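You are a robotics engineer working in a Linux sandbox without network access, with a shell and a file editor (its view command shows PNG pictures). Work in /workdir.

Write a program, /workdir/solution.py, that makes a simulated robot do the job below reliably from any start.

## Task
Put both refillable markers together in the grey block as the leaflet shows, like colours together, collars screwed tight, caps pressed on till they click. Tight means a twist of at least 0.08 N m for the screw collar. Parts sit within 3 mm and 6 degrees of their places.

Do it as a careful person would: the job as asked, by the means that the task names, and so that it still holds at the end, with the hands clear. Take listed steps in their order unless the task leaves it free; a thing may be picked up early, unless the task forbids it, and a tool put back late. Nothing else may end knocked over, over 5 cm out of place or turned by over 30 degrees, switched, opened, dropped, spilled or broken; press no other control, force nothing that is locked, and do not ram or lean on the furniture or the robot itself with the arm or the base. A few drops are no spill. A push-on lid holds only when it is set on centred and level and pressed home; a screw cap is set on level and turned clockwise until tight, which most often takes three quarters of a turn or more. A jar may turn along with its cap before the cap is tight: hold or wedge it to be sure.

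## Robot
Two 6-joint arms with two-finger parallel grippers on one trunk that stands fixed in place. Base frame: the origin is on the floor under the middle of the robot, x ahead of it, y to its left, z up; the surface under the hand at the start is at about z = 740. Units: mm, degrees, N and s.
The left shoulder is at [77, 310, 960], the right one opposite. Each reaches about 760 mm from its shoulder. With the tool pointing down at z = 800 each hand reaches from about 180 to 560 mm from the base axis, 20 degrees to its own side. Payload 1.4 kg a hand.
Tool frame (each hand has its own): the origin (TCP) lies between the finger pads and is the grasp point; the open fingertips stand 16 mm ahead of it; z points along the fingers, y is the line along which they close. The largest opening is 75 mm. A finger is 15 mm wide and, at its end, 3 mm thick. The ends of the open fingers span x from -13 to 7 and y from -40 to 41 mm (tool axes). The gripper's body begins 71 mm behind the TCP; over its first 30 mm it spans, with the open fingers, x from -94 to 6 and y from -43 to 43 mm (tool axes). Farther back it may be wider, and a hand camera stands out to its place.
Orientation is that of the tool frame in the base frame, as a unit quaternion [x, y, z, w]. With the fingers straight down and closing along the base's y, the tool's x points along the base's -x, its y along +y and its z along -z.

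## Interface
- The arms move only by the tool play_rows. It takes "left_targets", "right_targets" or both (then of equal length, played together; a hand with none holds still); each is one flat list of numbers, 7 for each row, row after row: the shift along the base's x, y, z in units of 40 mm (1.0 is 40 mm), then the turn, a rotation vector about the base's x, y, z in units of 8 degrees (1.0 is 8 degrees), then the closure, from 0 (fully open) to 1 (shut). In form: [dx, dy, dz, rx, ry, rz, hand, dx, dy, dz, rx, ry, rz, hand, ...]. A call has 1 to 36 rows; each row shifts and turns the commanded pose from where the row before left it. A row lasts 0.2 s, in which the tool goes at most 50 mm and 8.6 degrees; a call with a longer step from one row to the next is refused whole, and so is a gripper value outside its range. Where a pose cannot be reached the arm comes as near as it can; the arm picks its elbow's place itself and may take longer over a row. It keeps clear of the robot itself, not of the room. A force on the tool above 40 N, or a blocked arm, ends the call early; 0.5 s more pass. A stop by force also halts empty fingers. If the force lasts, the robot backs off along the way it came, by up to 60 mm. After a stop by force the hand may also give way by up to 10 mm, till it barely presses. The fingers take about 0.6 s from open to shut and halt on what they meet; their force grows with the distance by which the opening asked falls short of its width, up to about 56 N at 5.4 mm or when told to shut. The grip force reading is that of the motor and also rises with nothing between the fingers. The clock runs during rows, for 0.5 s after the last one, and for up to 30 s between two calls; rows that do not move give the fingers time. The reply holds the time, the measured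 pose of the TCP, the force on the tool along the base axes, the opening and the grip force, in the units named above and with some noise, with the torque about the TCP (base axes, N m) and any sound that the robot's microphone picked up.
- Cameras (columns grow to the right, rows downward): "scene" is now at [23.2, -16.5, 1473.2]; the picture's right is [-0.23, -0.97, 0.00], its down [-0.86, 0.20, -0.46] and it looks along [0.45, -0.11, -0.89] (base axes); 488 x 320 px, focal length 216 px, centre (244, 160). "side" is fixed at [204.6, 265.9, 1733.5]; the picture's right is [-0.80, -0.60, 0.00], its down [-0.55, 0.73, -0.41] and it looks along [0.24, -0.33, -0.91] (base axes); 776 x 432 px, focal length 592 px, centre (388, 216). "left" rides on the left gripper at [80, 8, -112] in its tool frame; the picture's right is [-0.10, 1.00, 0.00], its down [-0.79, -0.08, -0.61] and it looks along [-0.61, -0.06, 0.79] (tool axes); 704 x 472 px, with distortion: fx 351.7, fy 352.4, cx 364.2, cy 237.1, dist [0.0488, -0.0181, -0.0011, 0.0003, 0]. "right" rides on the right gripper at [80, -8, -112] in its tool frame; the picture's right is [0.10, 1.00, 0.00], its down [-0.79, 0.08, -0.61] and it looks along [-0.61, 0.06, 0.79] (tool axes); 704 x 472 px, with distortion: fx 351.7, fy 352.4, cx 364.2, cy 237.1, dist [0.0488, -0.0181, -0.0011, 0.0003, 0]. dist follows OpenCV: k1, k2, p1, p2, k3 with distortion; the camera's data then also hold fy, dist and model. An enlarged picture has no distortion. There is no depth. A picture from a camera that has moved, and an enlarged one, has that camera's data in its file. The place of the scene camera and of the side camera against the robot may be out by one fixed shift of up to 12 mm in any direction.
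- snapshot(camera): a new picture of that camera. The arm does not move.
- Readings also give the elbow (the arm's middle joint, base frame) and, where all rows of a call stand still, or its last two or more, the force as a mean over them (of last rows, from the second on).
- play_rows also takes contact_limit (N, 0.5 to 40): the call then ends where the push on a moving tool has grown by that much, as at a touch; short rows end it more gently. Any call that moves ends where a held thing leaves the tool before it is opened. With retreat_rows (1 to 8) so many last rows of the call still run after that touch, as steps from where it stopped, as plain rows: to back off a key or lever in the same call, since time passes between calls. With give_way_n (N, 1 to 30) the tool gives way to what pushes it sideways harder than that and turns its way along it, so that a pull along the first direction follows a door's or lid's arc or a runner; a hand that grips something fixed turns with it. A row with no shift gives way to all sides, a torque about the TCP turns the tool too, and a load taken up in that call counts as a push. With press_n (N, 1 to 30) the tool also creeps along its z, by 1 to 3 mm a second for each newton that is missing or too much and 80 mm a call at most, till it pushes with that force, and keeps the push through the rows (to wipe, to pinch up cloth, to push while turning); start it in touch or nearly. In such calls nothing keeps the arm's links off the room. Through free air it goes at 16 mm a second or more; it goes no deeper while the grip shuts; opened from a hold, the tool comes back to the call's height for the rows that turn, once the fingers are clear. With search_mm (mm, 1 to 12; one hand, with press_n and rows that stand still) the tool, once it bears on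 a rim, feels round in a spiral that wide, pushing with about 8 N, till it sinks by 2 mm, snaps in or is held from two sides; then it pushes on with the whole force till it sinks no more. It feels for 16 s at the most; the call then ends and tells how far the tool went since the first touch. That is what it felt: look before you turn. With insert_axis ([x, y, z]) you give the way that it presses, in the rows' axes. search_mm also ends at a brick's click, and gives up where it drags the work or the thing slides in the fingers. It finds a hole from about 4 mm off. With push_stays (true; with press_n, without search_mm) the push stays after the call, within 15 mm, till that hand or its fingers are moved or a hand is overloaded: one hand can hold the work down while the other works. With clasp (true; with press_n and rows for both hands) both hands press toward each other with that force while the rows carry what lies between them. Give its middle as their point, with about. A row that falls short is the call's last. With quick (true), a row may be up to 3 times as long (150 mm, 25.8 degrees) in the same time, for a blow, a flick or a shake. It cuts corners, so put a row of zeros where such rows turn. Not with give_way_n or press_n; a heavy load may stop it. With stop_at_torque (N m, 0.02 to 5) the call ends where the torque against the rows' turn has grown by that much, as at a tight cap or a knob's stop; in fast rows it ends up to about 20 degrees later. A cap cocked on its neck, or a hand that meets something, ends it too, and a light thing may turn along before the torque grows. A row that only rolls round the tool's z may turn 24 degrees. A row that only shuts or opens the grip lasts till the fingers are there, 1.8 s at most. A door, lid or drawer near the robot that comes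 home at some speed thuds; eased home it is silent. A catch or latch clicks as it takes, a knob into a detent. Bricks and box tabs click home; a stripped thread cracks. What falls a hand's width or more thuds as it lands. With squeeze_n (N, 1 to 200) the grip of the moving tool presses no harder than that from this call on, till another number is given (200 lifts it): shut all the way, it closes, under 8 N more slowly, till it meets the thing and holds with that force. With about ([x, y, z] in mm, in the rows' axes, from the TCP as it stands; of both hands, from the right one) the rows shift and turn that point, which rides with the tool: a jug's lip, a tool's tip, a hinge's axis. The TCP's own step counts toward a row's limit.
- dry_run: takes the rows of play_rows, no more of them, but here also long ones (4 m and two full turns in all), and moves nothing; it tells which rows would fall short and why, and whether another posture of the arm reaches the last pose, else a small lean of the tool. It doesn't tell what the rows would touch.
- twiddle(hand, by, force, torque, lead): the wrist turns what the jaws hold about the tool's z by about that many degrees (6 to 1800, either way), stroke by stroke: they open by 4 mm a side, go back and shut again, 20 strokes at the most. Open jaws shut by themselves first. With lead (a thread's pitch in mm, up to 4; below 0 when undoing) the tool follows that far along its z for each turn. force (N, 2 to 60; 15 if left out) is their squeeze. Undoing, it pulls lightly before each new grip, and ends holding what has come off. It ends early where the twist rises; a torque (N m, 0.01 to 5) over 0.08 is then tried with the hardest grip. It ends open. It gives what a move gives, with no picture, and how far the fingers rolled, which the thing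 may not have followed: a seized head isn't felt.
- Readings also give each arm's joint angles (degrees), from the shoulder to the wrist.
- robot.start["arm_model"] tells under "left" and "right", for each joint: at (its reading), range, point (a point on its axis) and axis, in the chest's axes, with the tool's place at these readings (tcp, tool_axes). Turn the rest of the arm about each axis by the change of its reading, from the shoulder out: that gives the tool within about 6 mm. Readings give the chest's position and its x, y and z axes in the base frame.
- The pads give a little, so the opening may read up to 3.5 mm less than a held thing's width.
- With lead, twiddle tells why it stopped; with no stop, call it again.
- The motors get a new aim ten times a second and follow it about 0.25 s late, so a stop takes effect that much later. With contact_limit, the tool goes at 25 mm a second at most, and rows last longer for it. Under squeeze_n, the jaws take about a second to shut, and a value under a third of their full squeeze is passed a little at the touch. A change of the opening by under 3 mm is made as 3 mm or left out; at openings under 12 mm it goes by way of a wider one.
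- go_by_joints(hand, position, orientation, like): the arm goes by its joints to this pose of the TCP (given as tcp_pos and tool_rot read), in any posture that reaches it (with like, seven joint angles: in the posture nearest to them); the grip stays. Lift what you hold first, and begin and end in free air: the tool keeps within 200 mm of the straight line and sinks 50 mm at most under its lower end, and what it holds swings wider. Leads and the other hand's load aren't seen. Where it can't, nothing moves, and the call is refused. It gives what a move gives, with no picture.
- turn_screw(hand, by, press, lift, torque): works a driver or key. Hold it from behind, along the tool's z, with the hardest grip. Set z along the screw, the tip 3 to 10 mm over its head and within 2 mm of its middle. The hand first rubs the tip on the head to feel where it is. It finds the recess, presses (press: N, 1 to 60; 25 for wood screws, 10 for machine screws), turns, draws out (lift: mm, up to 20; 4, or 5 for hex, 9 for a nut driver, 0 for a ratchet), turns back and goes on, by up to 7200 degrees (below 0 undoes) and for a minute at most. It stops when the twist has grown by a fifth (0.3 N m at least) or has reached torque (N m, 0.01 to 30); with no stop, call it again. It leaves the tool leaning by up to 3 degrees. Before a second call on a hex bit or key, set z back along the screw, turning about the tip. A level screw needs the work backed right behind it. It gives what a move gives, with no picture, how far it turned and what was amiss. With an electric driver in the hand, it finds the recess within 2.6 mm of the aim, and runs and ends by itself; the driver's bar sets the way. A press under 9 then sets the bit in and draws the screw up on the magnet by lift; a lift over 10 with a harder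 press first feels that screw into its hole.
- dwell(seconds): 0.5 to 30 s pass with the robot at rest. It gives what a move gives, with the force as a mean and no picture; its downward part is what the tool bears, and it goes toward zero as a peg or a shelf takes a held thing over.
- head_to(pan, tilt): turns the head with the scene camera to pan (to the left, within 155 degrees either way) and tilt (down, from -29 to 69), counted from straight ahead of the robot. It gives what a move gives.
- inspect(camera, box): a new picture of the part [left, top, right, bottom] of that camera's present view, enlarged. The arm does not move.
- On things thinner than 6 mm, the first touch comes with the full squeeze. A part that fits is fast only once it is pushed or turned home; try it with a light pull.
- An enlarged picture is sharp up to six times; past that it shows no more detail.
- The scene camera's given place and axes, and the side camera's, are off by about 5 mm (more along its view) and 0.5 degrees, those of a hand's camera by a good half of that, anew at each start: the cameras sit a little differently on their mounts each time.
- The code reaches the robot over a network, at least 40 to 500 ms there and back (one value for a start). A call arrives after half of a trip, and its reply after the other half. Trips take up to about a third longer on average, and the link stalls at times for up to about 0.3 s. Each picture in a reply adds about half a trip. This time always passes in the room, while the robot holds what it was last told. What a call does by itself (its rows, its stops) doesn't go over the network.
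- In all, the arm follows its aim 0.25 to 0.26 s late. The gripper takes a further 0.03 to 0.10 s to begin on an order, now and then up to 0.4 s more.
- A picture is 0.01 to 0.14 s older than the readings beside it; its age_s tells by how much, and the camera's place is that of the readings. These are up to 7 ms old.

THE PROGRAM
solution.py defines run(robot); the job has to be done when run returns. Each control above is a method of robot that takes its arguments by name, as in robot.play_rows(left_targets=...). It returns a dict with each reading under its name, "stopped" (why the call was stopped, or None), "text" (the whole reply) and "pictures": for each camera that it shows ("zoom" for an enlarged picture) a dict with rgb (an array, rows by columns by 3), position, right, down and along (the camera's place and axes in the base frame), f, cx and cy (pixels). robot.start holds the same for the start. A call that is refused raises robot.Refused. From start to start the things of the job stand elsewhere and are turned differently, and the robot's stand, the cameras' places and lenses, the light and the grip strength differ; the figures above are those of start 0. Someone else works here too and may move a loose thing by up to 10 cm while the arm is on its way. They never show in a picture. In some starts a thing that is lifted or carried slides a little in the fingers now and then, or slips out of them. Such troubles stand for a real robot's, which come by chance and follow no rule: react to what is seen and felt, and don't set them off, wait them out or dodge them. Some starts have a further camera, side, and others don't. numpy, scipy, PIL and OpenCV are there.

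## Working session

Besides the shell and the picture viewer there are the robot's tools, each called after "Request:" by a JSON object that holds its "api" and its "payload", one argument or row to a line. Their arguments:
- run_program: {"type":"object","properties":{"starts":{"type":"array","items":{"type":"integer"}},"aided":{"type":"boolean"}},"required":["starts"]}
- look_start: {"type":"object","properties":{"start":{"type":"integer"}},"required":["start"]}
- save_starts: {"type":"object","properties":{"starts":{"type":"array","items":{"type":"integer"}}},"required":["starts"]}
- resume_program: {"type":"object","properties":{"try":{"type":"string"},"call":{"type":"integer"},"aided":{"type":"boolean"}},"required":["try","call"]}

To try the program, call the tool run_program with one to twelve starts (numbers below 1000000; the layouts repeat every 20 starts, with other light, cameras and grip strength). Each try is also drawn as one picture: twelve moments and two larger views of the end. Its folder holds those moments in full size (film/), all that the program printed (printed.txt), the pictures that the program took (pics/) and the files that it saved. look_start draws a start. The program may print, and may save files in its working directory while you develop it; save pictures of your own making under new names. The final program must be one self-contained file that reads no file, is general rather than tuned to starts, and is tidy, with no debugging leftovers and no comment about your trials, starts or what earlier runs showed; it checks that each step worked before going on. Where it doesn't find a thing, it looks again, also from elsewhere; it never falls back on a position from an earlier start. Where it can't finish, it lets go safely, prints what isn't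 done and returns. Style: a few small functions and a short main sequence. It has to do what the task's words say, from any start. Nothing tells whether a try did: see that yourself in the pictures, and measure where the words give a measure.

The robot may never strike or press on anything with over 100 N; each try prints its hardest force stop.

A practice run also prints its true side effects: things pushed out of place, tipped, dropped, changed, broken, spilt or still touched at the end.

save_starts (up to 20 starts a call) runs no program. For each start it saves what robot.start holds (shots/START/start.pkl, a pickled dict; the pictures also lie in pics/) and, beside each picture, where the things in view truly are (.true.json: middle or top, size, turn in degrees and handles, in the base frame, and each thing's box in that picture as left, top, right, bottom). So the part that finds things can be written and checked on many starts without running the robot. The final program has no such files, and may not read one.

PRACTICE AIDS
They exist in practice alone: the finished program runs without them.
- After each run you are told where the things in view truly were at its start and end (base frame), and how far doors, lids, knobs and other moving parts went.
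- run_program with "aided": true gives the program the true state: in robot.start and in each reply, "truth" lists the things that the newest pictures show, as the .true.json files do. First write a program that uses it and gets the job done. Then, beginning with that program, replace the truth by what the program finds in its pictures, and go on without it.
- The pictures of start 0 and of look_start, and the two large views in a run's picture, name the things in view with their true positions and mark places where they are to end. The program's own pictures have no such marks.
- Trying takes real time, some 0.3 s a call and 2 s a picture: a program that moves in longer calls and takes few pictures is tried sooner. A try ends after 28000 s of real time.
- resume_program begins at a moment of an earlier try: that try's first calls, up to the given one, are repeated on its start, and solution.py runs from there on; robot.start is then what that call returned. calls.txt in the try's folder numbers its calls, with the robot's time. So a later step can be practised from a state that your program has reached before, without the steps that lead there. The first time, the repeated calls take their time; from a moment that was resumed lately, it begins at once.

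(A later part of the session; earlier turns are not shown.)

```bash
cd /workdir && ls && wc -l src/*.py && cat src/a_shapes.py src/b_vision.py
```

```text
base.py
core.py
ev.py
geo.py
kin.py
lg.sh
mk.sh
mont.py
ov.py
pics
rec0.pkl
rec1.pkl
reg.pkl
replay.py
runs
s1.pkl
s2.pkl
shape.py
shots
sn.py
solution.py
src
st.py
start0
t1.py
t1.txt
t10.py
t11.py
t12.py
t13.py
t14.py
t15.py
t16.py
t17.py
t18.py
t19.py
t2.py
t20.py
t21.py
t22.py
t23.py
t3.py
t4.py
t5.py
t6.py
t7.py
t8.py
t9.py
views.pkl
views5.pkl
vis.py
  194 src/a_shapes.py
  149 src/b_vision.py
  132 src/c_arm.py
  338 src/d_task.py
  273 src/old_task.py
   35 src/x1.py
   36 src/x2.py
   63 src/z_dev.py
 1220 total
"""Put two refillable markers together in the filling block, in the leaflet's order.

Everything is found by laying the outlines of known shapes on the edges in the pictures.
The head camera finds board, block and parts. Each hand's camera then tells where that hand
truly is, how a part sits in its fingers, and how far the part is from its seat.
Units are mm, degrees and N. A pose is a 4 x 4 matrix; a part's origin is the middle of its foot.
"""
from collections import namedtuple
from itertools import product

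import cv2
import numpy as np
from numpy.linalg import inv, norm, solve
from scipy.spatial import ConvexHull
from scipy.spatial.transform import Rotation


class Trouble(Exception):
    """A step did not work."""


# ---------------------------------------------------------------- poses

def frame(place=(0, 0, 0), turn=(0, 0, 0)):
    pose = np.eye(4)
    pose[:3, :3] = cv2.Rodrigues(np.radians(np.array(turn, float)))[0]
    pose[:3, 3] = place
    return pose


def apply(pose, points):
    return np.asarray(points, float) @ pose[:3, :3].T + pose[:3, 3]


def gap(start, end):
    """Shift and turn from one pose to another, along the base axes."""
    turn = Rotation.from_matrix(end[:3, :3] @ start[:3, :3].T).as_rotvec(degrees=True)
    return np.r_[end[:3, 3] - start[:3, 3], turn]


def moved(pose, step):
    """The pose after a shift and a turn about its own origin, along the base axes."""
    return frame(pose[:3, 3] + step[:3], step[3:]) @ frame(-pose[:3, 3]) @ pose


def up(height):
    return frame((0, 0, height))


def spin(angle):
    return frame(turn=(0, 0, angle))


def yaw_of(pose):
    return np.degrees(np.arctan2(-pose[0, 1], pose[1, 1]))


def tilt_of(pose):
    return np.degrees(np.arccos(np.clip(pose[2, 2], -1, 1)))


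def upright(pose, yaw=None):
    return frame(pose[:3, 3], (0, 0, yaw_of(pose) if yaw is None else yaw))


# ---------------------------------------------------------------- shapes

def line(a, b, step):
    """Points along an edge, with their tangents."""
    count = max(2, int(norm(b - a) / step))
    return a + (np.arange(count)[:, None] + .5) / count * (b - a), np.tile((b - a) / norm(b - a), (count, 1))


class Rim:
    """A level rectangle that shows as an edge and hides nothing."""

    def __init__(self, centre, half_x, half_y, step):
        corners = centre + np.array([(1, 1, 0), (1, -1, 0), (-1, -1, 0), (-1, 1, 0)]) * (half_x, half_y, 0.)
        self.sides = [line(corners[i - 1], corners[i], step) for i in range(4)]

    def edges(self, eye):
        return self.sides

    def hides(self, points, eye, grow):
        return np.zeros(len(points), bool)


class Hull:
    """A convex solid, given by its corners."""

    def __init__(self, corners, step):
        self.hull, self.step = ConvexHull(list(corners)), step

    def edges(self, eye):
        hull = self.hull
        facing = hull.equations @ np.r_[eye, 1] > 0
        return [line(*hull.points[np.delete(hull.simplices[face], side)], self.step)
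                for face, side in np.argwhere(facing[:, None] & ~facing[hull.neighbors])]

    def hides(self, points, eye, grow):
        normals, offsets = self.hull.equations[:, :3].T, self.hull.equations[:, 3]
        rate = (eye - points) @ normals + 1e-9
        crossing = (grow - offsets - points @ normals) / rate
        return np.where(rate < 0, crossing, 0).max(1, initial=0) < np.where(rate > 0, crossing, 1).min(1, initial=1)


class Lathe:
    """A solid of revolution: its profile and the circles that show on it, as (radius, height)."""

    def __init__(self, profile, circles=()):
        self.r, self.z = np.array([(0, profile[0][1]), *profile, (0, profile[-1][1])], float).T
        self.circles = circles

    def edges(self, eye):
        def at(radius, angle, height):
            angle = angle + np.arctan2(eye[1], eye[0])
            return np.stack([radius * np.cos(angle), radius * np.sin(angle), height + 0 * angle], -1)

        r, z, dr, dz = self.r, self.z, np.diff(self.r), np.diff(self.z)
        around = np.linspace(0, 2 * np.pi, 72, endpoint=False)
        swing, level = np.hypot(*eye[:2]) * dz, r[:-1] * dz + dr * (eye[2] - z[:-1])
        facing = swing[:, None] * np.cos(around) > level[:, None]
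        arcs = [(radius, around, height) for radius, height in self.circles]
        arcs += [(r[i], around[facing[i - 1] != facing[i]], z[i])
                 for i in range(1, len(dr)) if dr[i - 1] * dz[i] > dz[i - 1] * dr[i]]
        flanks = [line(at(r[i], angle, z[i]), at(r[i + 1], angle, z[i + 1]), 1.)
                  for i in np.flatnonzero(abs(level) < swing)
                  for angle in np.arccos(level[i] / swing[i]) * np.array([-1, 1])]
        return flanks + [(at(*arc), at(1, arc[1] + np.pi / 2, 0)) for arc in arcs]

    def hides(self, points, eye, grow):
        ray = eye - points + 1e-9
        nearest = -(points * ray)[:, :2].sum(1) / (ray[:, :2] ** 2).sum(1)
        hidden = np.zeros(len(points), bool)
        for i in np.flatnonzero(np.diff(self.z) > .3):
            ends = np.sort(((self.z[i:i + 2] + (-grow, grow))[:, None] - points[:, 2]) / ray[:, 2], 0)
            along = np.clip(nearest, np.maximum(ends[0], 0), ends[1])
            x, y, z = (points + along[:, None] * ray).T
            hidden |= (along >= 0) & (along < 1) & (np.hypot(x, y) < np.interp(z, self.z[i:i + 2], self.r[i:i + 2]) + grow)
        return hidden


class Thing:
    """Some solids at a pose. Edges of other things are not trusted within its halo."""

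    def __init__(self, name, solids, pose=None, halo=-.3):
        self.name, self.solids, self.pose, self.halo = name, solids, pose, halo

    def hides(self, points, eye, grow):
        back = inv(self.pose)
        return np.any([solid.hides(apply(back, points), apply(back, eye), grow) for solid in self.solids], 0)

    def edges(self, eye, others=()):
        """Edge points that the eye sees, with their tangents."""
        local = apply(inv(self.pose), eye)
        points, tangents = map(np.vstack, zip(*[edge for solid in self.solids for edge in solid.edges(local)]))
        points, tangents = apply(self.pose, points), tangents @ self.pose[:3, :3].T
        seen = ~self.hides(points, eye, -.08)
        for other in others:
            if other is not self:
                seen &= ~other.hides(points, eye, other.halo)
        return points[seen], tangents[seen]


FINGERTIP = [(16, -2.6, 1.3, 2.5), (15.5, -3.3, .15, 3), (-1.7, -18.8, .15, 6), (-11, -28.2, .3, 7.7)]
SHANK = [(-9.5, -28, .3, 7.5), (-33, -52, 2.5, 18), (-71, -90, 6, 34), (-100, -90, 6, 34)]


def finger_pair(sections, opening):
    """A piece of both fingers in the tool frame. A section is (z, least x, inner y, outer y)."""
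    return [Hull([(x, side * (opening / 2 + y), z) for z, far, *faces in sections for x in (far, 7.5) for y in faces], .6)
            for side in (1, -1)]


# ---------------------------------------------------------------- the kit

TABLE_Z = 740
BOARD_SIZE = np.array([230, 540, 10])
BOARD = [Rim((0, 0, 0), 115, 270, 8)]
POCKETS = {"orange": 45, "blue": -45}
POCKET_FLOOR, BLOCK_TOP = 9, 24
BLOCK = [Hull(product((-34.9, 34.9), (-84.9, 84.9), (2, BLOCK_TOP)), 3),
         *[Rim((0, y, BLOCK_TOP), 16.7, 16.7, 2) for y in POCKETS.values()]]

THREAD = [(radius, 72.5 + 3 * turn + rise) for turn in range(4) for radius, rise in ((10, -1.4), (11, 0))]
BARREL = [Hull(product((-15.7, 15.7), (-15.7, 15.7), (.3, 15.7)), 1.5),
          Lathe([(16, 16), (16, 69), (15, 70), (10, 70), *THREAD, (10.25, 84)], [(16.1, 24), (16.1, 61), (9.15, 84)])]
BALL = [Lathe([(6 * np.sin(a), 6 - 6 * np.cos(a)) for a in np.linspace(.15, 3, 11)])]
BALL_CUP = [Lathe([(8, -4), (8, 1.8), (7.7, 2.15)], [(8, 1.8)])]
VALVE = [Lathe([(6.5, 0), (7.75, 1.2), (7.75, 18), (10.5, 18), (10.5, 20), (7, 20), (7, 29.8), (5.8, 31)], [(10.5, 20), (5.8, 31)])]
RING = [Lathe([(10.1, 0), (10.5, .4), (10.5, 9.6), (10.1, 10)])]
COLLAR = [Lathe([(13.75, 0), (13.75, 29), (9.25, 33), (9.25, 42)], [(9.25, 42), (7.35, 42)])]
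NIB = [Lathe([(5, 0), (6, 1), (6, 25), (5.75, 27), (5.2, 29), (3.95, 31), (2.5, 32.3), (1, 33)])]
CAP = [Lathe([(16.75, 0), (16.75, 63), (15, 65)], [(15, 65)])]


# ---------------------------------------------------------------- pictures

class View:
    """A picture without distortion, with the pose that its camera is believed to have."""

    def __init__(self, picture, pose=None):
        self.rgb, self.f = picture["rgb"], picture["f"]
        self.size = np.array(self.rgb.shape[1::-1])
        self.centre = np.array([picture["cx"], picture["cy"]]) - .5
        if "dist" in picture:
            lens = np.array([[self.f, 0, self.centre[0]], [0, picture["fy"], self.centre[1]], [0, 0, 1]])
            ideal = np.array([[self.f, 0, self.centre[0]], [0, self.f, self.centre[1]], [0, 0, 1]])
            self.rgb = cv2.undistort(self.rgb, lens, np.array(picture["dist"]), None, ideal)
        self.light = cv2.GaussianBlur(np.float32(255 * (self.rgb / 255) ** 1.5), (0, 0), 1.)
        self.read = frame(picture["position"])
        axes = np.array([picture[axis] for axis in ("right", "down", "along")]).T
        self.read[:3, :3] = Rotation.from_matrix(axes).as_matrix()
        self.pose = self.read if pose is None else pose

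    def project(self, points):
        local = apply(inv(self.pose), points)
        return self.centre + self.f * local[..., :2] / np.maximum(local[..., 2:], 1)

    def box(self, points):
        """The part of this view to enlarge so that it shows these points."""
        pixels = np.clip(self.project(points), 0, self.size)
        size = self.size * max(1 / 6, *np.ptp(pixels, axis=0) / self.size)
        corner = np.clip((pixels.min(0) + pixels.max(0) - size) / 2, 0, self.size - size)
        return [int(edge) for edge in (*corner, *(corner + size))]

    def outline(self, things, others=(), margin=5):
        """The things' edge points in view, their pixels and the edges' normals there."""
        points, tangents = map(np.vstack, zip(*[thing.edges(self.pose[:3, 3], others) for thing in things]))
        pixels = self.project(points)
        along = self.project(points + .01 * tangents) - pixels
        normals = along[:, ::-1] * (1, -1) / (norm(along, axis=1, keepdims=True) + 1e-12)
        inside = np.all((pixels > margin) & (pixels < self.size - 1 - margin), 1)
        return points[inside], pixels[inside], normals[inside]

    def edge_field(self, blur):
        """For each pixel, how clear an edge it lies on, as a vector at twice the angle of the edge's normal."""
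        dx, dy = (cv2.Sobel(self.light, cv2.CV_32F, *order) / 4 for order in ((1, 0), (0, 1)))
        field = np.dstack([(dx * dx - dy * dy).sum(2), (2 * dx * dy).sum(2)])
        field = cv2.GaussianBlur(field / ((dx * dx + dy * dy).sum(2) + 300)[..., None], (0, 0), blur)
        field[[0, -1]] = field[:, [0, -1]] = 0
        return field

    def nearest_edges(self, pixels, normals, reach):
        """For each point: how far along its normal the best edge lies, and how clear it is (0 to 1)."""
        across = pixels[:, None] + np.arange(-reach - 2, reach + 3)[:, None] * normals[:, None]
        along = (normals[:, ::-1] * (1, -1))[:, None]
        colours = np.mean([sample(self.light, across + k * along) for k in (-1.5, 0, 1.5)], 0)
        strength = norm(colours[:, 2:] - colours[:, :-2], axis=2)
        middle = strength[:, 1:-1]
        peak = (middle >= strength[:, :-2]) & (middle > strength[:, 2:])
        best = (peak * middle / (middle + 25) * np.exp(-.7 * np.linspace(-1, 1, 2 * reach + 1) ** 2)).argmax(1)
        rows = np.arange(len(pixels))
        a, b, c = (strength[rows, best + k] for k in range(3))
        fraction = np.clip(.5 * (a - c) / np.minimum(a - 2 * b + c, -1e-6), -.5, .5)
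        return best - reach + fraction, peak[rows, best] * b ** 2 / (b ** 2 + 60)

    def colours(self, points):
        """The name of the colour that shows at each point."""
        pixels = np.clip(np.rint(self.project(points)), 0, self.size - 1).astype(int)
        r, g, b = cv2.blur(self.rgb, (5, 5))[pixels[:, 1], pixels[:, 0]].T + 5.
        tests = [(r > 1.35 * g) & (r > 1.7 * b), (b > 1.35 * r) & (b > r + 35), (g > 1.25 * r) & (g > 1.15 * b),
                 g < .55 * np.percentile(self.rgb[..., 1], 75)]
        return np.select(tests, ["orange", "blue", "green", "dark"], "pale")


def sample(image, pixels):
    return cv2.remap(image, np.float32(pixels), None, cv2.INTER_LINEAR, borderMode=cv2.BORDER_REPLICATE)


def scores(field, outlines, normals):
    """How well each of some outlines, all with these normals, lies on edges."""
    angle = 2 * np.arctan2(normals[:, 1], normals[:, 0])
    found = sample(field, outlines)
    return (found[..., 0] @ np.cos(angle) + found[..., 1] @ np.sin(angle)) / len(normals)


def rough_fit(view, points, normals, motion, spread, reach):
    """The pixels of an outline under the best of many likely motions, each tried at every shift within reach."""
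    stride = 1 + reach / 12
    field, some = view.edge_field(.6 * stride + .5), slice(None, None, 1 + len(points) // 160)
    shifts = np.mgrid[-reach:reach + .1:stride, -reach:reach + .1:stride].reshape(2, -1).T[:, None]
    best = -1, None
    for draw in (np.zeros(7), *np.random.default_rng(0).normal(0, 1.2, (60, 7))):
        pixels = view.project(apply(motion(draw * spread), points))
        pixels -= (pixels - view.project(points)).mean(0)
        found = scores(field, pixels[some] + shifts, normals[some]) * (1 - .004 * draw @ draw)
        if found.max() > best[0]:
            best = found.max(), pixels + shifts[found.argmax()]
    return best[1]


def fit(view, things, others, pivot, spread, reach):
    """Find the rigid motion that lays the things' outlines on the picture's edges.

    spread is how far they may have shifted and turned in the pivot's axes and, for soft things,
    by how many percent they may be squashed along its y. reach is how many pixels to search first.
    Returns the motion and the share of the outline that then lies on edges.
    """
    def motion(x):
        return pivot @ frame(x[:3], x[3:6]) @ np.diag([1, 1 - x[6] / 100, 1, 1]) @ inv(pivot)

    x, spread = np.zeros(7), np.r_[spread, .01][:7]
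    others = [other for other in others if other not in things]
    for window in (None if reach else 12, 9, 7, 5, 3, 2, 2):
        trial = [Thing(thing.name, thing.solids, motion(x) @ thing.pose) for thing in things]
        points, pixels, normals = view.outline(trial, others + trial)
        if len(points) < 15:
            return np.eye(4), 0.
        if window:
            offsets, clarity = view.nearest_edges(pixels, normals, window)
        else:
            offsets, clarity = ((rough_fit(view, points, normals, motion, spread, reach) - pixels) * normals).sum(1), 1.
        points = apply(inv(motion(x)), points)
        slopes = np.stack([((view.project(apply(motion(x + d), points)) - pixels) * normals).sum(1) / .01
                           for d in .01 * np.eye(7)], 1)
        step, stiffness = np.zeros(7), len(points) / 15 / spread ** 2
        for scale in (1, .6, .4, .3, .3):
            weighted = slopes.T * clarity / (1 + ((offsets - slopes @ step) / (scale * (window or 1000))) ** 2) ** 2
            step = solve(weighted @ slopes + np.diag(stiffness), weighted @ offsets - stiffness * x)
        x += step
    return motion(np.r_[x[:6], 0]), np.mean((clarity > .3) & (abs(offsets - slopes @ step) < 1.2))


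def search(view, thing, centre, span, step, yaws=(0,), colour=None, others=()):
    """Slide a thing over a level area; return the best score of its outline and the pose there."""
    places = apply(centre, np.mgrid[-span[0]:span[0] + .1:step, -span[1]:span[1] + .1:step, 0:1].reshape(3, -1).T)
    if colour:
        name, height = colour
        places = places[view.colours(places + (0, 0, height)) == name]
    for other in others:
        places = places[~other.hides(places + (0, 0, 8), view.pose[:3, 3], 1)]
    field, best = view.edge_field(.3), (0., centre)
    for yaw in yaws:
        pose = centre @ spin(yaw)
        points, _, normals = view.outline([Thing(thing.name, thing.solids, pose)], margin=-np.inf)
        points, normals = points[::1 + len(points) // 90], normals[::1 + len(points) // 90]
        for first in range(0, len(places), 2000):
            shifts = places[first:first + 2000] - centre[:3, 3]
            found = scores(field, view.project(points + shifts[:, None]), normals)
            if found.max() > best[0]:
                best = found.max(), frame(shifts[found.argmax()]) @ pose
    return best
```

```bash
cd /workdir && cat src/c_arm.py
```

```text
# ---------------------------------------------------------------- arms

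# The block is out of reach of upright fingers, so they lean. A hand's pose is that of an upright
# frame on the axis of what it pinches, level with the lowest corner of the fingertips.
TOOL = frame((-3.5, 0, 17.5), (0, 148, 0))
ROW = np.array([40, 40, 40, 8, 8, 8])
ARRIVAL = [(5, 5), (5, 5), (3, 3), (1.5, 2), (0, 1), (-1, 0), (-1.5, -.7)]
# Likely sizes of a reading's errors: the joints' play, offset and sag, the camera's mount, the board's place.
ERRORS = np.array([.15] + [.08] * 5 + [2] * 6 + [1] * 6 + [3] * 3 + [.4] * 3 + [8] * 3)


class Arm:
    """An arm that learns from its camera how far it truly is from its readings."""

    def __init__(self, robot, side):
        self.robot, self.side, self.reply = robot, side, robot.start
        self.sign = 1 if side == "left" else -1
        self.model, self.chest = robot.start["arm_model"][side], robot.start["chest position"]
        self.aim, self.closure = self.read_tool(), 0
        self.errors, self.doubt = 0 * ERRORS, np.diag(ERRORS ** 2)
        self.camera = View(robot.start["pictures"][side])
        self.mount, self.jaws = inv(self.aim) @ self.camera.read, np.eye(4)
        self.load, self.hold = None, None
        self.note(self.aim)

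    def read(self, name):
        return np.array(self.reply[f"{self.side}_{name}"], float)

    def read_tool(self):
        return frame(self.read("tcp_pos"), Rotation.from_quat(self.read("tool_rot")).as_rotvec(degrees=True))

    def chain(self, joints):
        """The tool's pose at these joint angles, with a point and the axis of each joint."""
        link, points, axes = frame(self.chest), [], []
        for point, axis, angle in zip(np.array(self.model["point"]), np.array(self.model["axis"]), joints - self.model["at"]):
            points.append(apply(link, point))
            axes.append(link[:3, :3] @ axis)
            link = link @ frame(point, axis * angle) @ frame(-point)
        tool = frame(self.model["tcp"], Rotation.from_matrix(np.transpose(self.model["tool_axes"])).as_rotvec(degrees=True))
        return link @ tool, np.array(points), np.array(axes)

    def effects(self, tool):
        """How each of the errors shifts and turns a tool that is read at this pose."""
        joints = self.read("joint angles")
        for _ in range(12):
            reached, points, axes = self.chain(joints)
            slopes = np.vstack([np.radians(np.cross(axes, reached[:3, 3] - points)).T, axes.T])
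            change = solve(slopes.T @ slopes + .02 * np.eye(len(joints)), slopes.T @ gap(reached, tool))
            joints += change / max(1, abs(change).max() / 20)
            if abs(change).max() < .05:
                break
        slopes = slopes[:, axes.any(1)]
        return np.hstack([slopes, slopes, slopes * slopes[2] / 7, np.kron(np.eye(2), tool[:3, :3]), np.eye(6, 3)])

    def learn(self, view):
        """Correct the errors by a view whose true pose is known: a Kalman step, with the play new each time."""
        self.errors[:6], self.doubt[:6], self.doubt[:, :6] = 0, 0, np.diag(ERRORS ** 2)[:, :6]
        effects, noise = self.effects(self.tool), np.diag(np.square([.3] * 3 + [.08] * 3))
        gain = self.doubt @ effects.T @ inv(effects @ self.doubt @ effects.T + noise)
        self.errors += gain @ (gap(self.tool, view.pose @ inv(self.mount)) - effects @ self.errors)
        self.doubt -= gain @ effects @ self.doubt
        self.note(self.tool)

    def note(self, tool):
        """Take in a new reading of the tool's pose."""
        self.tool, believed = tool, moved(tool, self.effects(tool) @ self.errors)
        self.pose, self.camera.pose = believed @ self.jaws @ inv(TOOL), believed @ self.mount
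        if self.load:
            self.load.pose = self.pose @ self.hold

    def fingers(self):
        return [Thing("fingers", finger_pair(piece, self.read("opening")), self.pose @ TOOL, .7) for piece in (FINGERTIP, SHANK)]

    def facing(self, pose):
        """An upright pose at that place, turned as suits this arm."""
        x, y, _ = pose[:3, 3] - self.chest - self.model["point"][0]
        return upright(pose, np.degrees(np.arctan2(y, x)) - 10 * self.sign)

    def look(self, points=None):
        """A picture from the hand's camera, enlarged about these points if any are given."""
        box = [0, 0, *map(int, self.camera.size)] if points is None else self.camera.box(points)
        view = View(self.robot.inspect(camera=self.side, box=box)["pictures"]["zoom"])
        self.note(view.read @ inv(self.mount))
        view.pose = self.camera.pose
        return view

    def play(self, steps, **options):
        rows = [float(number) for step in steps for number in (*step / ROW, self.closure)]
        self.reply = self.robot.play_rows(**{f"{self.side}_targets": rows}, **options)
        self.note(self.read_tool())

    def follow(self, path, **options):
        """Lead the hand through these poses, one row each. Returns why it was stopped, if it was."""
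        aims = [self.aim]
        for pose in path:
            wanted = tool = pose @ TOOL @ inv(self.jaws)
            for _ in range(3):
                tool = moved(wanted, -self.effects(tool) @ self.errors)
            aims.append(tool)
        self.play([gap(a, b) for a, b in zip(aims, aims[1:])], **options)
        self.aim = self.tool if self.reply["stopped"] else aims[-1]
        return self.reply["stopped"]

    def path(self, goal, stride):
        way = gap(self.pose, goal)
        count = min(30, 1 + int(max(norm(way[:3]) / stride, norm(way[3:]) / 6)))
        return [moved(self.pose, way * (row + 1) / count) for row in range(count)]

    def go(self, goal, stride=25, then=()):
        if self.follow([*self.path(goal, stride), *then]):
            raise Trouble(f"the {self.side} arm met something")

    def fly(self, goal):
        """Move through free air, where a large miss means that the command is not where it was thought to be."""
        for _ in range(3):
            self.go(goal)
            if norm(gap(self.aim, self.tool)) < 4.5:
                return
            self.aim = self.tool

    def settle(self, goal, stride=12, arrival=ARRIVAL):
        """Arrive always from the same side, so that play and friction act alike, and allow for the miss next time."""
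        first, *rest = [goal @ frame((0, self.sign * y, z)) for y, z in (*arrival, (0, 0))]
        self.go(first, stride, rest)
        self.aim = moved(self.aim, .45 * gap(goal, self.pose))

    def grip(self, opening, squeeze=20):
        self.closure = 1 - opening / 75
        self.play([np.zeros(6)] * 2, squeeze_n=squeeze)
        return self.read("opening")
```

```bash
cd /workdir && cat src/d_task.py
```

```text
# ---------------------------------------------------------------- finding things

# For each kind of part, in the leaflet's order: its colour at some height, what it stands in, its size,
# the height and force at which it is held, and the heights in the marker at which its foot enters and rests.
Kind = namedtuple("Kind", "solids colour stand width height hold squeeze mouth seat")
RACK = [Lathe([(13, 0), (13, 10)])]
KINDS = {
    "barrel": Kind(BARREL, ("own", 75), None, 32, 84, 45, 20, BLOCK_TOP - POCKET_FLOOR, 0),
    "ball": Kind(BALL, None, BALL_CUP, 12, 12, 3.3, 10, 84, 82),
    "valve": Kind(VALVE, ("green", 25), RACK, 14, 31, 22.6, 15, 84, 66),
    "ring": Kind(RING, ("dark", 12), None, 21, 10, 1.8, 3, 97, 86),
    "collar": Kind(COLLAR, ("own", 15), None, 27.5, 42, 10, 15, 97, 79),
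    "nib": Kind(NIB, ("pale", 24), RACK, 12, 33, 18, 5, 112, 97),
    "cap": Kind(CAP, ("own", 32), None, 33.5, 65, 25, 20, 130, 70),
}
SHOULDER = 70
GOOD = .55


class Part(Thing):
    def __init__(self, colour, noun):
        self.colour, self.noun, self.kind, self.placed = colour, noun, KINDS[noun], False
        super().__init__(f"{colour} {noun}", self.kind.solids)

    def surround(self, margin):
        return around(self.pose, self.kind.width / 2 + margin + 3, -margin, self.kind.height + margin)


def around(pose, radius, low, high):
    return apply(pose, [(radius * np.cos(a), radius * np.sin(a), z) for a in np.arange(8) * np.pi / 4 for z in (low, high)])


def refine(view, things, others, pivot, spread):
    """Move the things to where the view shows them: close by, unless they match clearly better within the full spread."""
    reach = 2 + int(2.5 * max(spread[:3]) * view.f / norm(pivot[:3, 3] - view.pose[:3, 3]))
    motion, match = fit(view, things, others, pivot, np.divide(spread, 5), 0)
    if match < .9:
        motion, match = max((motion, match), fit(view, things, others, pivot, spread, reach), key=lambda found: found[1] + .08 * (found[0] is motion))
    if match > GOOD:
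        for thing in things:
            thing.pose = motion @ thing.pose
    return match


class Bench:
    """Where everything is."""

    def __init__(self, robot):
        self.robot = robot
        self.arms = [Arm(robot, side) for side in ("left", "right")]
        self.board, self.block = Thing("board", BOARD), Thing("block", BLOCK)
        self.parts = [Part(colour, noun) for noun in KINDS for colour in POCKETS]

    def things(self):
        return [thing for thing in (self.block, *self.parts) if thing.pose is not None]

    def marker(self, colour):
        return [part for part in self.parts if part.placed and part.colour == colour]

    def head_view(self, wide, points):
        return View(self.robot.inspect(camera="scene", box=wide.box(points))["pictures"]["zoom"], wide.pose)

    def find_board(self):
        self.robot.head_to(pan=0, tilt=55)
        self.head = wide = View(self.robot.snapshot(camera="scene")["pictures"]["scene"])
        _, self.board.pose = search(wide, self.board, frame((480, 0, TABLE_Z + 10)), (200, 240), 8, np.arange(-90, 90, 2))
        self.block.pose = self.board.pose
        view = self.head_view(wide, around(self.board.pose, 300, 0, 0))
        if refine(view, [self.board, self.block], [], self.board.pose, [10, 10, 10, 1, 1, 2], 12) < .7:
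            raise Trouble("no board")
        wide.pose = upright(self.board.pose) @ inv(self.board.pose) @ wide.pose
        self.board.pose = self.block.pose = upright(self.board.pose)

    def find_parts(self, colour):
        centre = self.board.pose @ frame((0, np.sign(POCKETS[colour]) * 170, 0))
        view = self.head_view(self.head, around(centre, 140, 0, 80))
        others = [self.block] + [part for part in self.parts if part.placed]
        for noun in ("cap", "collar", "barrel", "valve", "ring", "nib", "ball"):
            part = next(part for part in self.parts if part.name == f"{colour} {noun}")
            if not part.placed:
                probe = part.kind.colour and (part.kind.colour[0].replace("own", colour), part.kind.colour[1])
                shape = Thing(noun, BALL + BALL_CUP) if noun == "ball" else part
                score, pose = search(view, shape, centre @ up(4 * (noun == "ball")), (130, 170), 1.5, colour=probe, others=others)
                log("survey", part.name, float(score), pose[:3, 3])
                if part.pose is None or norm(gap(part.pose, pose)[:3]) > 7:
                    part.pose = pose
                others.append(part)

    def sight(self, arm):
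        """Let the arm learn where it is from how its camera sees block and board."""
        view, fingers = arm.look(), arm.fingers()
        effects = arm.effects(arm.tool)
        doubt = np.sqrt(np.diag(effects @ arm.doubt @ effects.T)[3:].max())
        scene = [Thing(thing.name, thing.solids, thing.pose) for thing in (self.board, *self.things())]
        for turn in (doubt + .4, .3 * doubt + .4):
            motion, match = fit(view, scene[:2], scene + fingers, view.pose, [4 * turn] * 3 + [turn] * 3, 22 * turn)
            for thing in scene:
                thing.pose = motion @ thing.pose
        if match > .75:
            view.pose = self.board.pose @ inv(scene[0].pose) @ view.pose
            arm.learn(view)
        return match > .75

    def measure(self, arm, view, things, pivot, spread, reach):
        stands = [Thing("stand", part.kind.stand, part.pose) for part in things
                  if part.kind.stand and not part.placed and part is not arm.load]
        things = things + [stand for stand in stands if stand.solids is BALL_CUP]
        return refine(view, things, self.things() + stands + arm.fingers(), pivot, spread, reach) > .45


# ---------------------------------------------------------------- handling

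def travel(bench, arm, goal):
    """Rise over everything on the board and go to above the goal."""
    level = max(part.pose[2, 3] + part.kind.height for part in bench.parts if part is not arm.load)
    level += 15 + (arm.load.kind.hold if arm.load else 0)
    for pose in (arm.pose, goal):
        arm.fly(up(max(0, level - pose[2, 3])) @ pose)


def rest(arm):
    return frame((330, 330 * arm.sign, TABLE_Z + 200))


def find_fingers(arm):
    """Measure where the fingers are against the hand's camera, over one background after another."""
    best = .45
    for place in ((280, 200, 110), (340, 130, 110), (330, 300, 150)):
        arm.fly(frame(np.multiply(place, (1, arm.sign, 1)) + (0, 0, TABLE_Z), (0, 30, 0)))
        view = arm.look(apply(arm.pose @ TOOL, list(product((-25, 15), (-52, 52), (-10, 22)))))
        tips, shanks = arm.fingers()
        for reach in (9, 1):
            match = refine(view, [tips], [shanks], tips.pose, [3, 3, 3, .1, .1, .1], reach)
            shanks.pose = tips.pose
        if match > best:
            best, arm.jaws = match, arm.jaws @ inv(arm.pose @ TOOL) @ tips.pose
            arm.note(arm.tool)
        if best > .8:
            return


def calibrate(bench, arm):
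    find_fingers(arm)
    arm.closure = .8
    arm.fly(arm.facing(bench.block.pose @ frame((-65, 80 * arm.sign, 135))) @ frame(turn=(0, 17, 0)))
    if not bench.sight(arm):
        raise Trouble("no sight")
    arm.go(arm.facing(bench.block.pose @ frame((-40, 90 * arm.sign, 100))))
    bench.sight(arm)
    arm.fly(rest(arm))


def twist(part):
    return 5 if part.noun == "barrel" else .01


def see_held(bench, arm, view):
    part = arm.load
    spread = [.05, 1, 3, 1, 3, .01, 6] if part.noun in ("ring", "nib") else [3, 1, 3, 1, 5, twist(part)]
    if arm.read("opening") < part.kind.width / 2 or part.noun != "ball" and not bench.measure(arm, view, [part], arm.pose @ up(4), spread, 3):
        raise Trouble(f"the {part.name} is not in the fingers")
    arm.hold = inv(arm.pose) @ part.pose
    log('hold', gap(np.eye(4), arm.hold @ up(part.kind.hold)))


def pick(bench, arm, part):
    kind = part.kind
    arm.closure = 1 - (kind.width + 16) / 75
    travel(bench, arm, arm.facing(part.pose))
    bench.sight(arm)
    arm.settle(arm.facing(part.pose) @ up(kind.height + 12), 20)
    for reach in (6, 2, 2, 2, 2):
        if not bench.measure(arm, arm.look(part.surround(reach)), [part], part.pose, [3, 3, .5, .1, .1, twist(part)], reach):
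            raise Trouble(f"the {part.name} is not where it was")
        goal = arm.facing(part.pose) @ up(kind.hold)
        miss = (inv(arm.pose) @ goal)[:3, 3]
        log("pick", part.name, miss)
        if all(abs(miss) < np.array([1, .8, .6]) * (2 if kind.width > 25 else 1)):
            break
        arm.settle(goal)
    if not -4 < arm.grip(0, kind.squeeze) - kind.width < 1:
        raise Trouble(f"the {part.name} was not caught properly")
    arm.load, arm.hold = part, inv(arm.pose) @ part.pose
    arm.hold[1, 3] = 0
    arm.go(up(15) @ arm.pose, 4)
    see_held(bench, arm, arm.look(part.surround(5)))


def seat_of(bench, part):
    """The foot of the marker that the part belongs to."""
    marker = [other for other in bench.marker(part.colour) if other is not part]
    return marker[0].pose if marker else bench.block.pose @ frame((0, POCKETS[part.colour], POCKET_FLOOR))


def hand_for(bench, arm, place):
    """The pose of the hand that holds its load upright, with its foot at that place in the marker."""
    axis = seat_of(bench, arm.load) @ frame(place)
    turn = (yaw_of(arm.facing(axis)) - yaw_of(axis @ inv(arm.hold)) + 180) % 360 - 180
    return axis @ spin(90 * round(turn / 90) if arm.load.noun == "barrel" else turn) @ inv(arm.hold)


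def see_joint(bench, arm, part):
    """Measure a part and its marker in one picture. Returns the place of the part's foot in the marker."""
    below = [other for other in bench.marker(part.colour) if other is not part]
    if not below:
        bench.sight(arm)
    mouth = seat_of(bench, part) @ up(min(84, part.kind.mouth))
    view = arm.look(np.vstack([around(mouth, 26, -45, 0), part.surround(5)]))
    if part is arm.load:
        see_held(bench, arm, view)
    if below and not bench.measure(arm, view, below, mouth, [2, 2, 1, .03, .03, .01], 3):
        raise Trouble(f"the {part.colour} marker is not where it was")
    if part.placed:
        part.pose = seat_of(bench, part) @ up(gap(seat_of(bench, part), part.pose)[2])
        spread = [2, 2, .03, .03, .03, .01] if part.noun == "ring" else [2, 2, 2, 2, 2, twist(part)]
        if not bench.measure(arm, view, [part], part.pose @ up(part.kind.height / 2), spread, 3):
            raise Trouble(f"the {part.name} is not in its seat")
    log("joint", part.name, gap(np.eye(4), inv(seat_of(bench, part)) @ part.pose))
    return (inv(seat_of(bench, part)) @ part.pose)[:3, 3]


def line_up(bench, arm, part, place):
    travel(bench, arm, hand_for(bench, arm, place + (0, 0, 8)))
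    arm.settle(hand_for(bench, arm, place + (0, 0, 4)), 20)
    bench.sight(arm)
    for slack in (.6, .6, .7, .8, .9, 1, 1.2, 1.4):
        see_joint(bench, arm, part)
        goal = hand_for(bench, arm, place)
        miss = gap(part.pose, goal @ arm.hold)
        log("line", part.name, miss)
        if norm(miss[:2]) < slack * (3 if part.noun in ("ball", "cap") else 1) and norm(miss[2:]) < 2.5:
            return
        arm.settle(goal)
    raise Trouble(f"the {part.name} could not be lined up")


def insert(bench, arm, part):
    """Lower a held part into its marker by stages. Where it catches, lift it and try a little farther or nearer."""
    kind, marker = part.kind, bench.marker(part.colour)
    offset = (inv(marker[0].pose) @ marker[-1].pose)[:2, 3] if part.noun == "collar" else np.zeros(2)
    for nudge in (0, 1, -1):
        line_up(bench, arm, part, np.r_[offset + nudge * arm.pose[:2, 0], kind.mouth + 2.5])
        aside = offset + nudge * arm.pose[:2, 0]
        for height in (*np.arange(kind.mouth - 4.5, kind.seat + 2, -10), kind.seat):
            arm.settle(hand_for(bench, arm, (*aside, height - .5)), 2, arrival=())
            if see_joint(bench, arm, part)[2] > height + 3:
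                log("TROUBLE", f"the {part.name} caught")
                break
            aside = (0, 0)
        else:
            return
    raise Trouble(f"the {part.name} does not go in")


def press(bench, arm, cap):
    arm.grip(0, 35)
    home = aim = arm.pose
    for depth in range(4, 50, 4):
        stopped = arm.follow([aim @ frame((-.6 * depth, 0, -depth), (0, .2 * depth, 0))] * 2)
        heard = arm.reply.get("heard") or ""
        log("press", depth, gap(np.eye(4), inv(home) @ arm.pose), arm.read("wrist_force"), heard)
        if stopped or "snap" in heard or "click" in heard:
            break
        aim = moved(aim, gap(arm.pose, home) * (.6, .6, 0, .6, .6, 0))
    arm.follow([home])


def release(bench, arm):
    part, arm.load = arm.load, None
    arm.grip(part.kind.width + 12)
    part.pose, part.placed = seat_of(bench, part) @ up(16 if part.noun == "ball" else part.kind.seat), True
    if part.noun != "ball":
        if see_joint(bench, arm, part)[2] > part.kind.seat + 2:
            raise Trouble(f"the {part.name} sits too high")
        part.pose = upright(part.pose)


def screw(bench, arm, collar):
    stops = 0
    for _ in range(30):
        arm.grip(41)
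        if see_joint(bench, arm, collar)[2] < SHOULDER + .7 and stops >= 2:
            collar.pose = seat_of(bench, collar) @ up(SHOULDER)
            return
        centre = arm.facing(collar.pose @ up(10)) @ spin(10 * arm.sign)
        arm.go(centre @ spin(38), 6)
        arm.grip(0, 15)
        stopped = arm.follow([centre @ frame((0, 0, -1.5 - 3 * a / 360), (0, 0, 38 - a)) for a in np.linspace(0, 76, 14)], stop_at_torque=.2)
        log('stroke', stopped, yaw_of(arm.pose), arm.read('moment'), arm.read('wrist_force'), gap(centre, arm.pose))
        stops = stops + 1 if stopped and "torque" in stopped else 0
    raise Trouble(f"the {collar.name} does not get tight")


def install(bench, arm, part):
    for attempt in range(3):
        try:
            if not part.placed:
                if not arm.load:
                    bench.find_parts(part.colour)
                    pick(bench, arm, part)
                insert(bench, arm, part)
                if part.noun == "cap":
                    press(bench, arm, part)
                release(bench, arm)
            if part.noun == "collar":
                screw(bench, arm, part)
            return True
        except Trouble as trouble:
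            log("TROUBLE", trouble)
            save(bench)
            arm.look()
            if "fingers" in str(trouble) or "met" in str(trouble) or "caught" in str(trouble):
                arm.load = None
                arm.grip(part.kind.width + 16)
        finally:
            if not arm.load:
                travel(bench, arm, rest(arm))
                save(bench)


def run(robot):
    bench = Bench(robot)
    for arm in bench.arms:
        arm.fly(rest(arm))
    bench.find_board()
    for colour in POCKETS:
        bench.find_parts(colour)
    for arm in bench.arms:
        calibrate(bench, arm)
    failed = set()
    for part in bench.parts:
        arm = bench.arms[POCKETS[part.colour] < 0]
        if part.colour not in failed and not install(bench, arm, part):
            print("failed:", part.name)
            failed.add(part.colour)
            travel(bench, arm, rest(arm))
```

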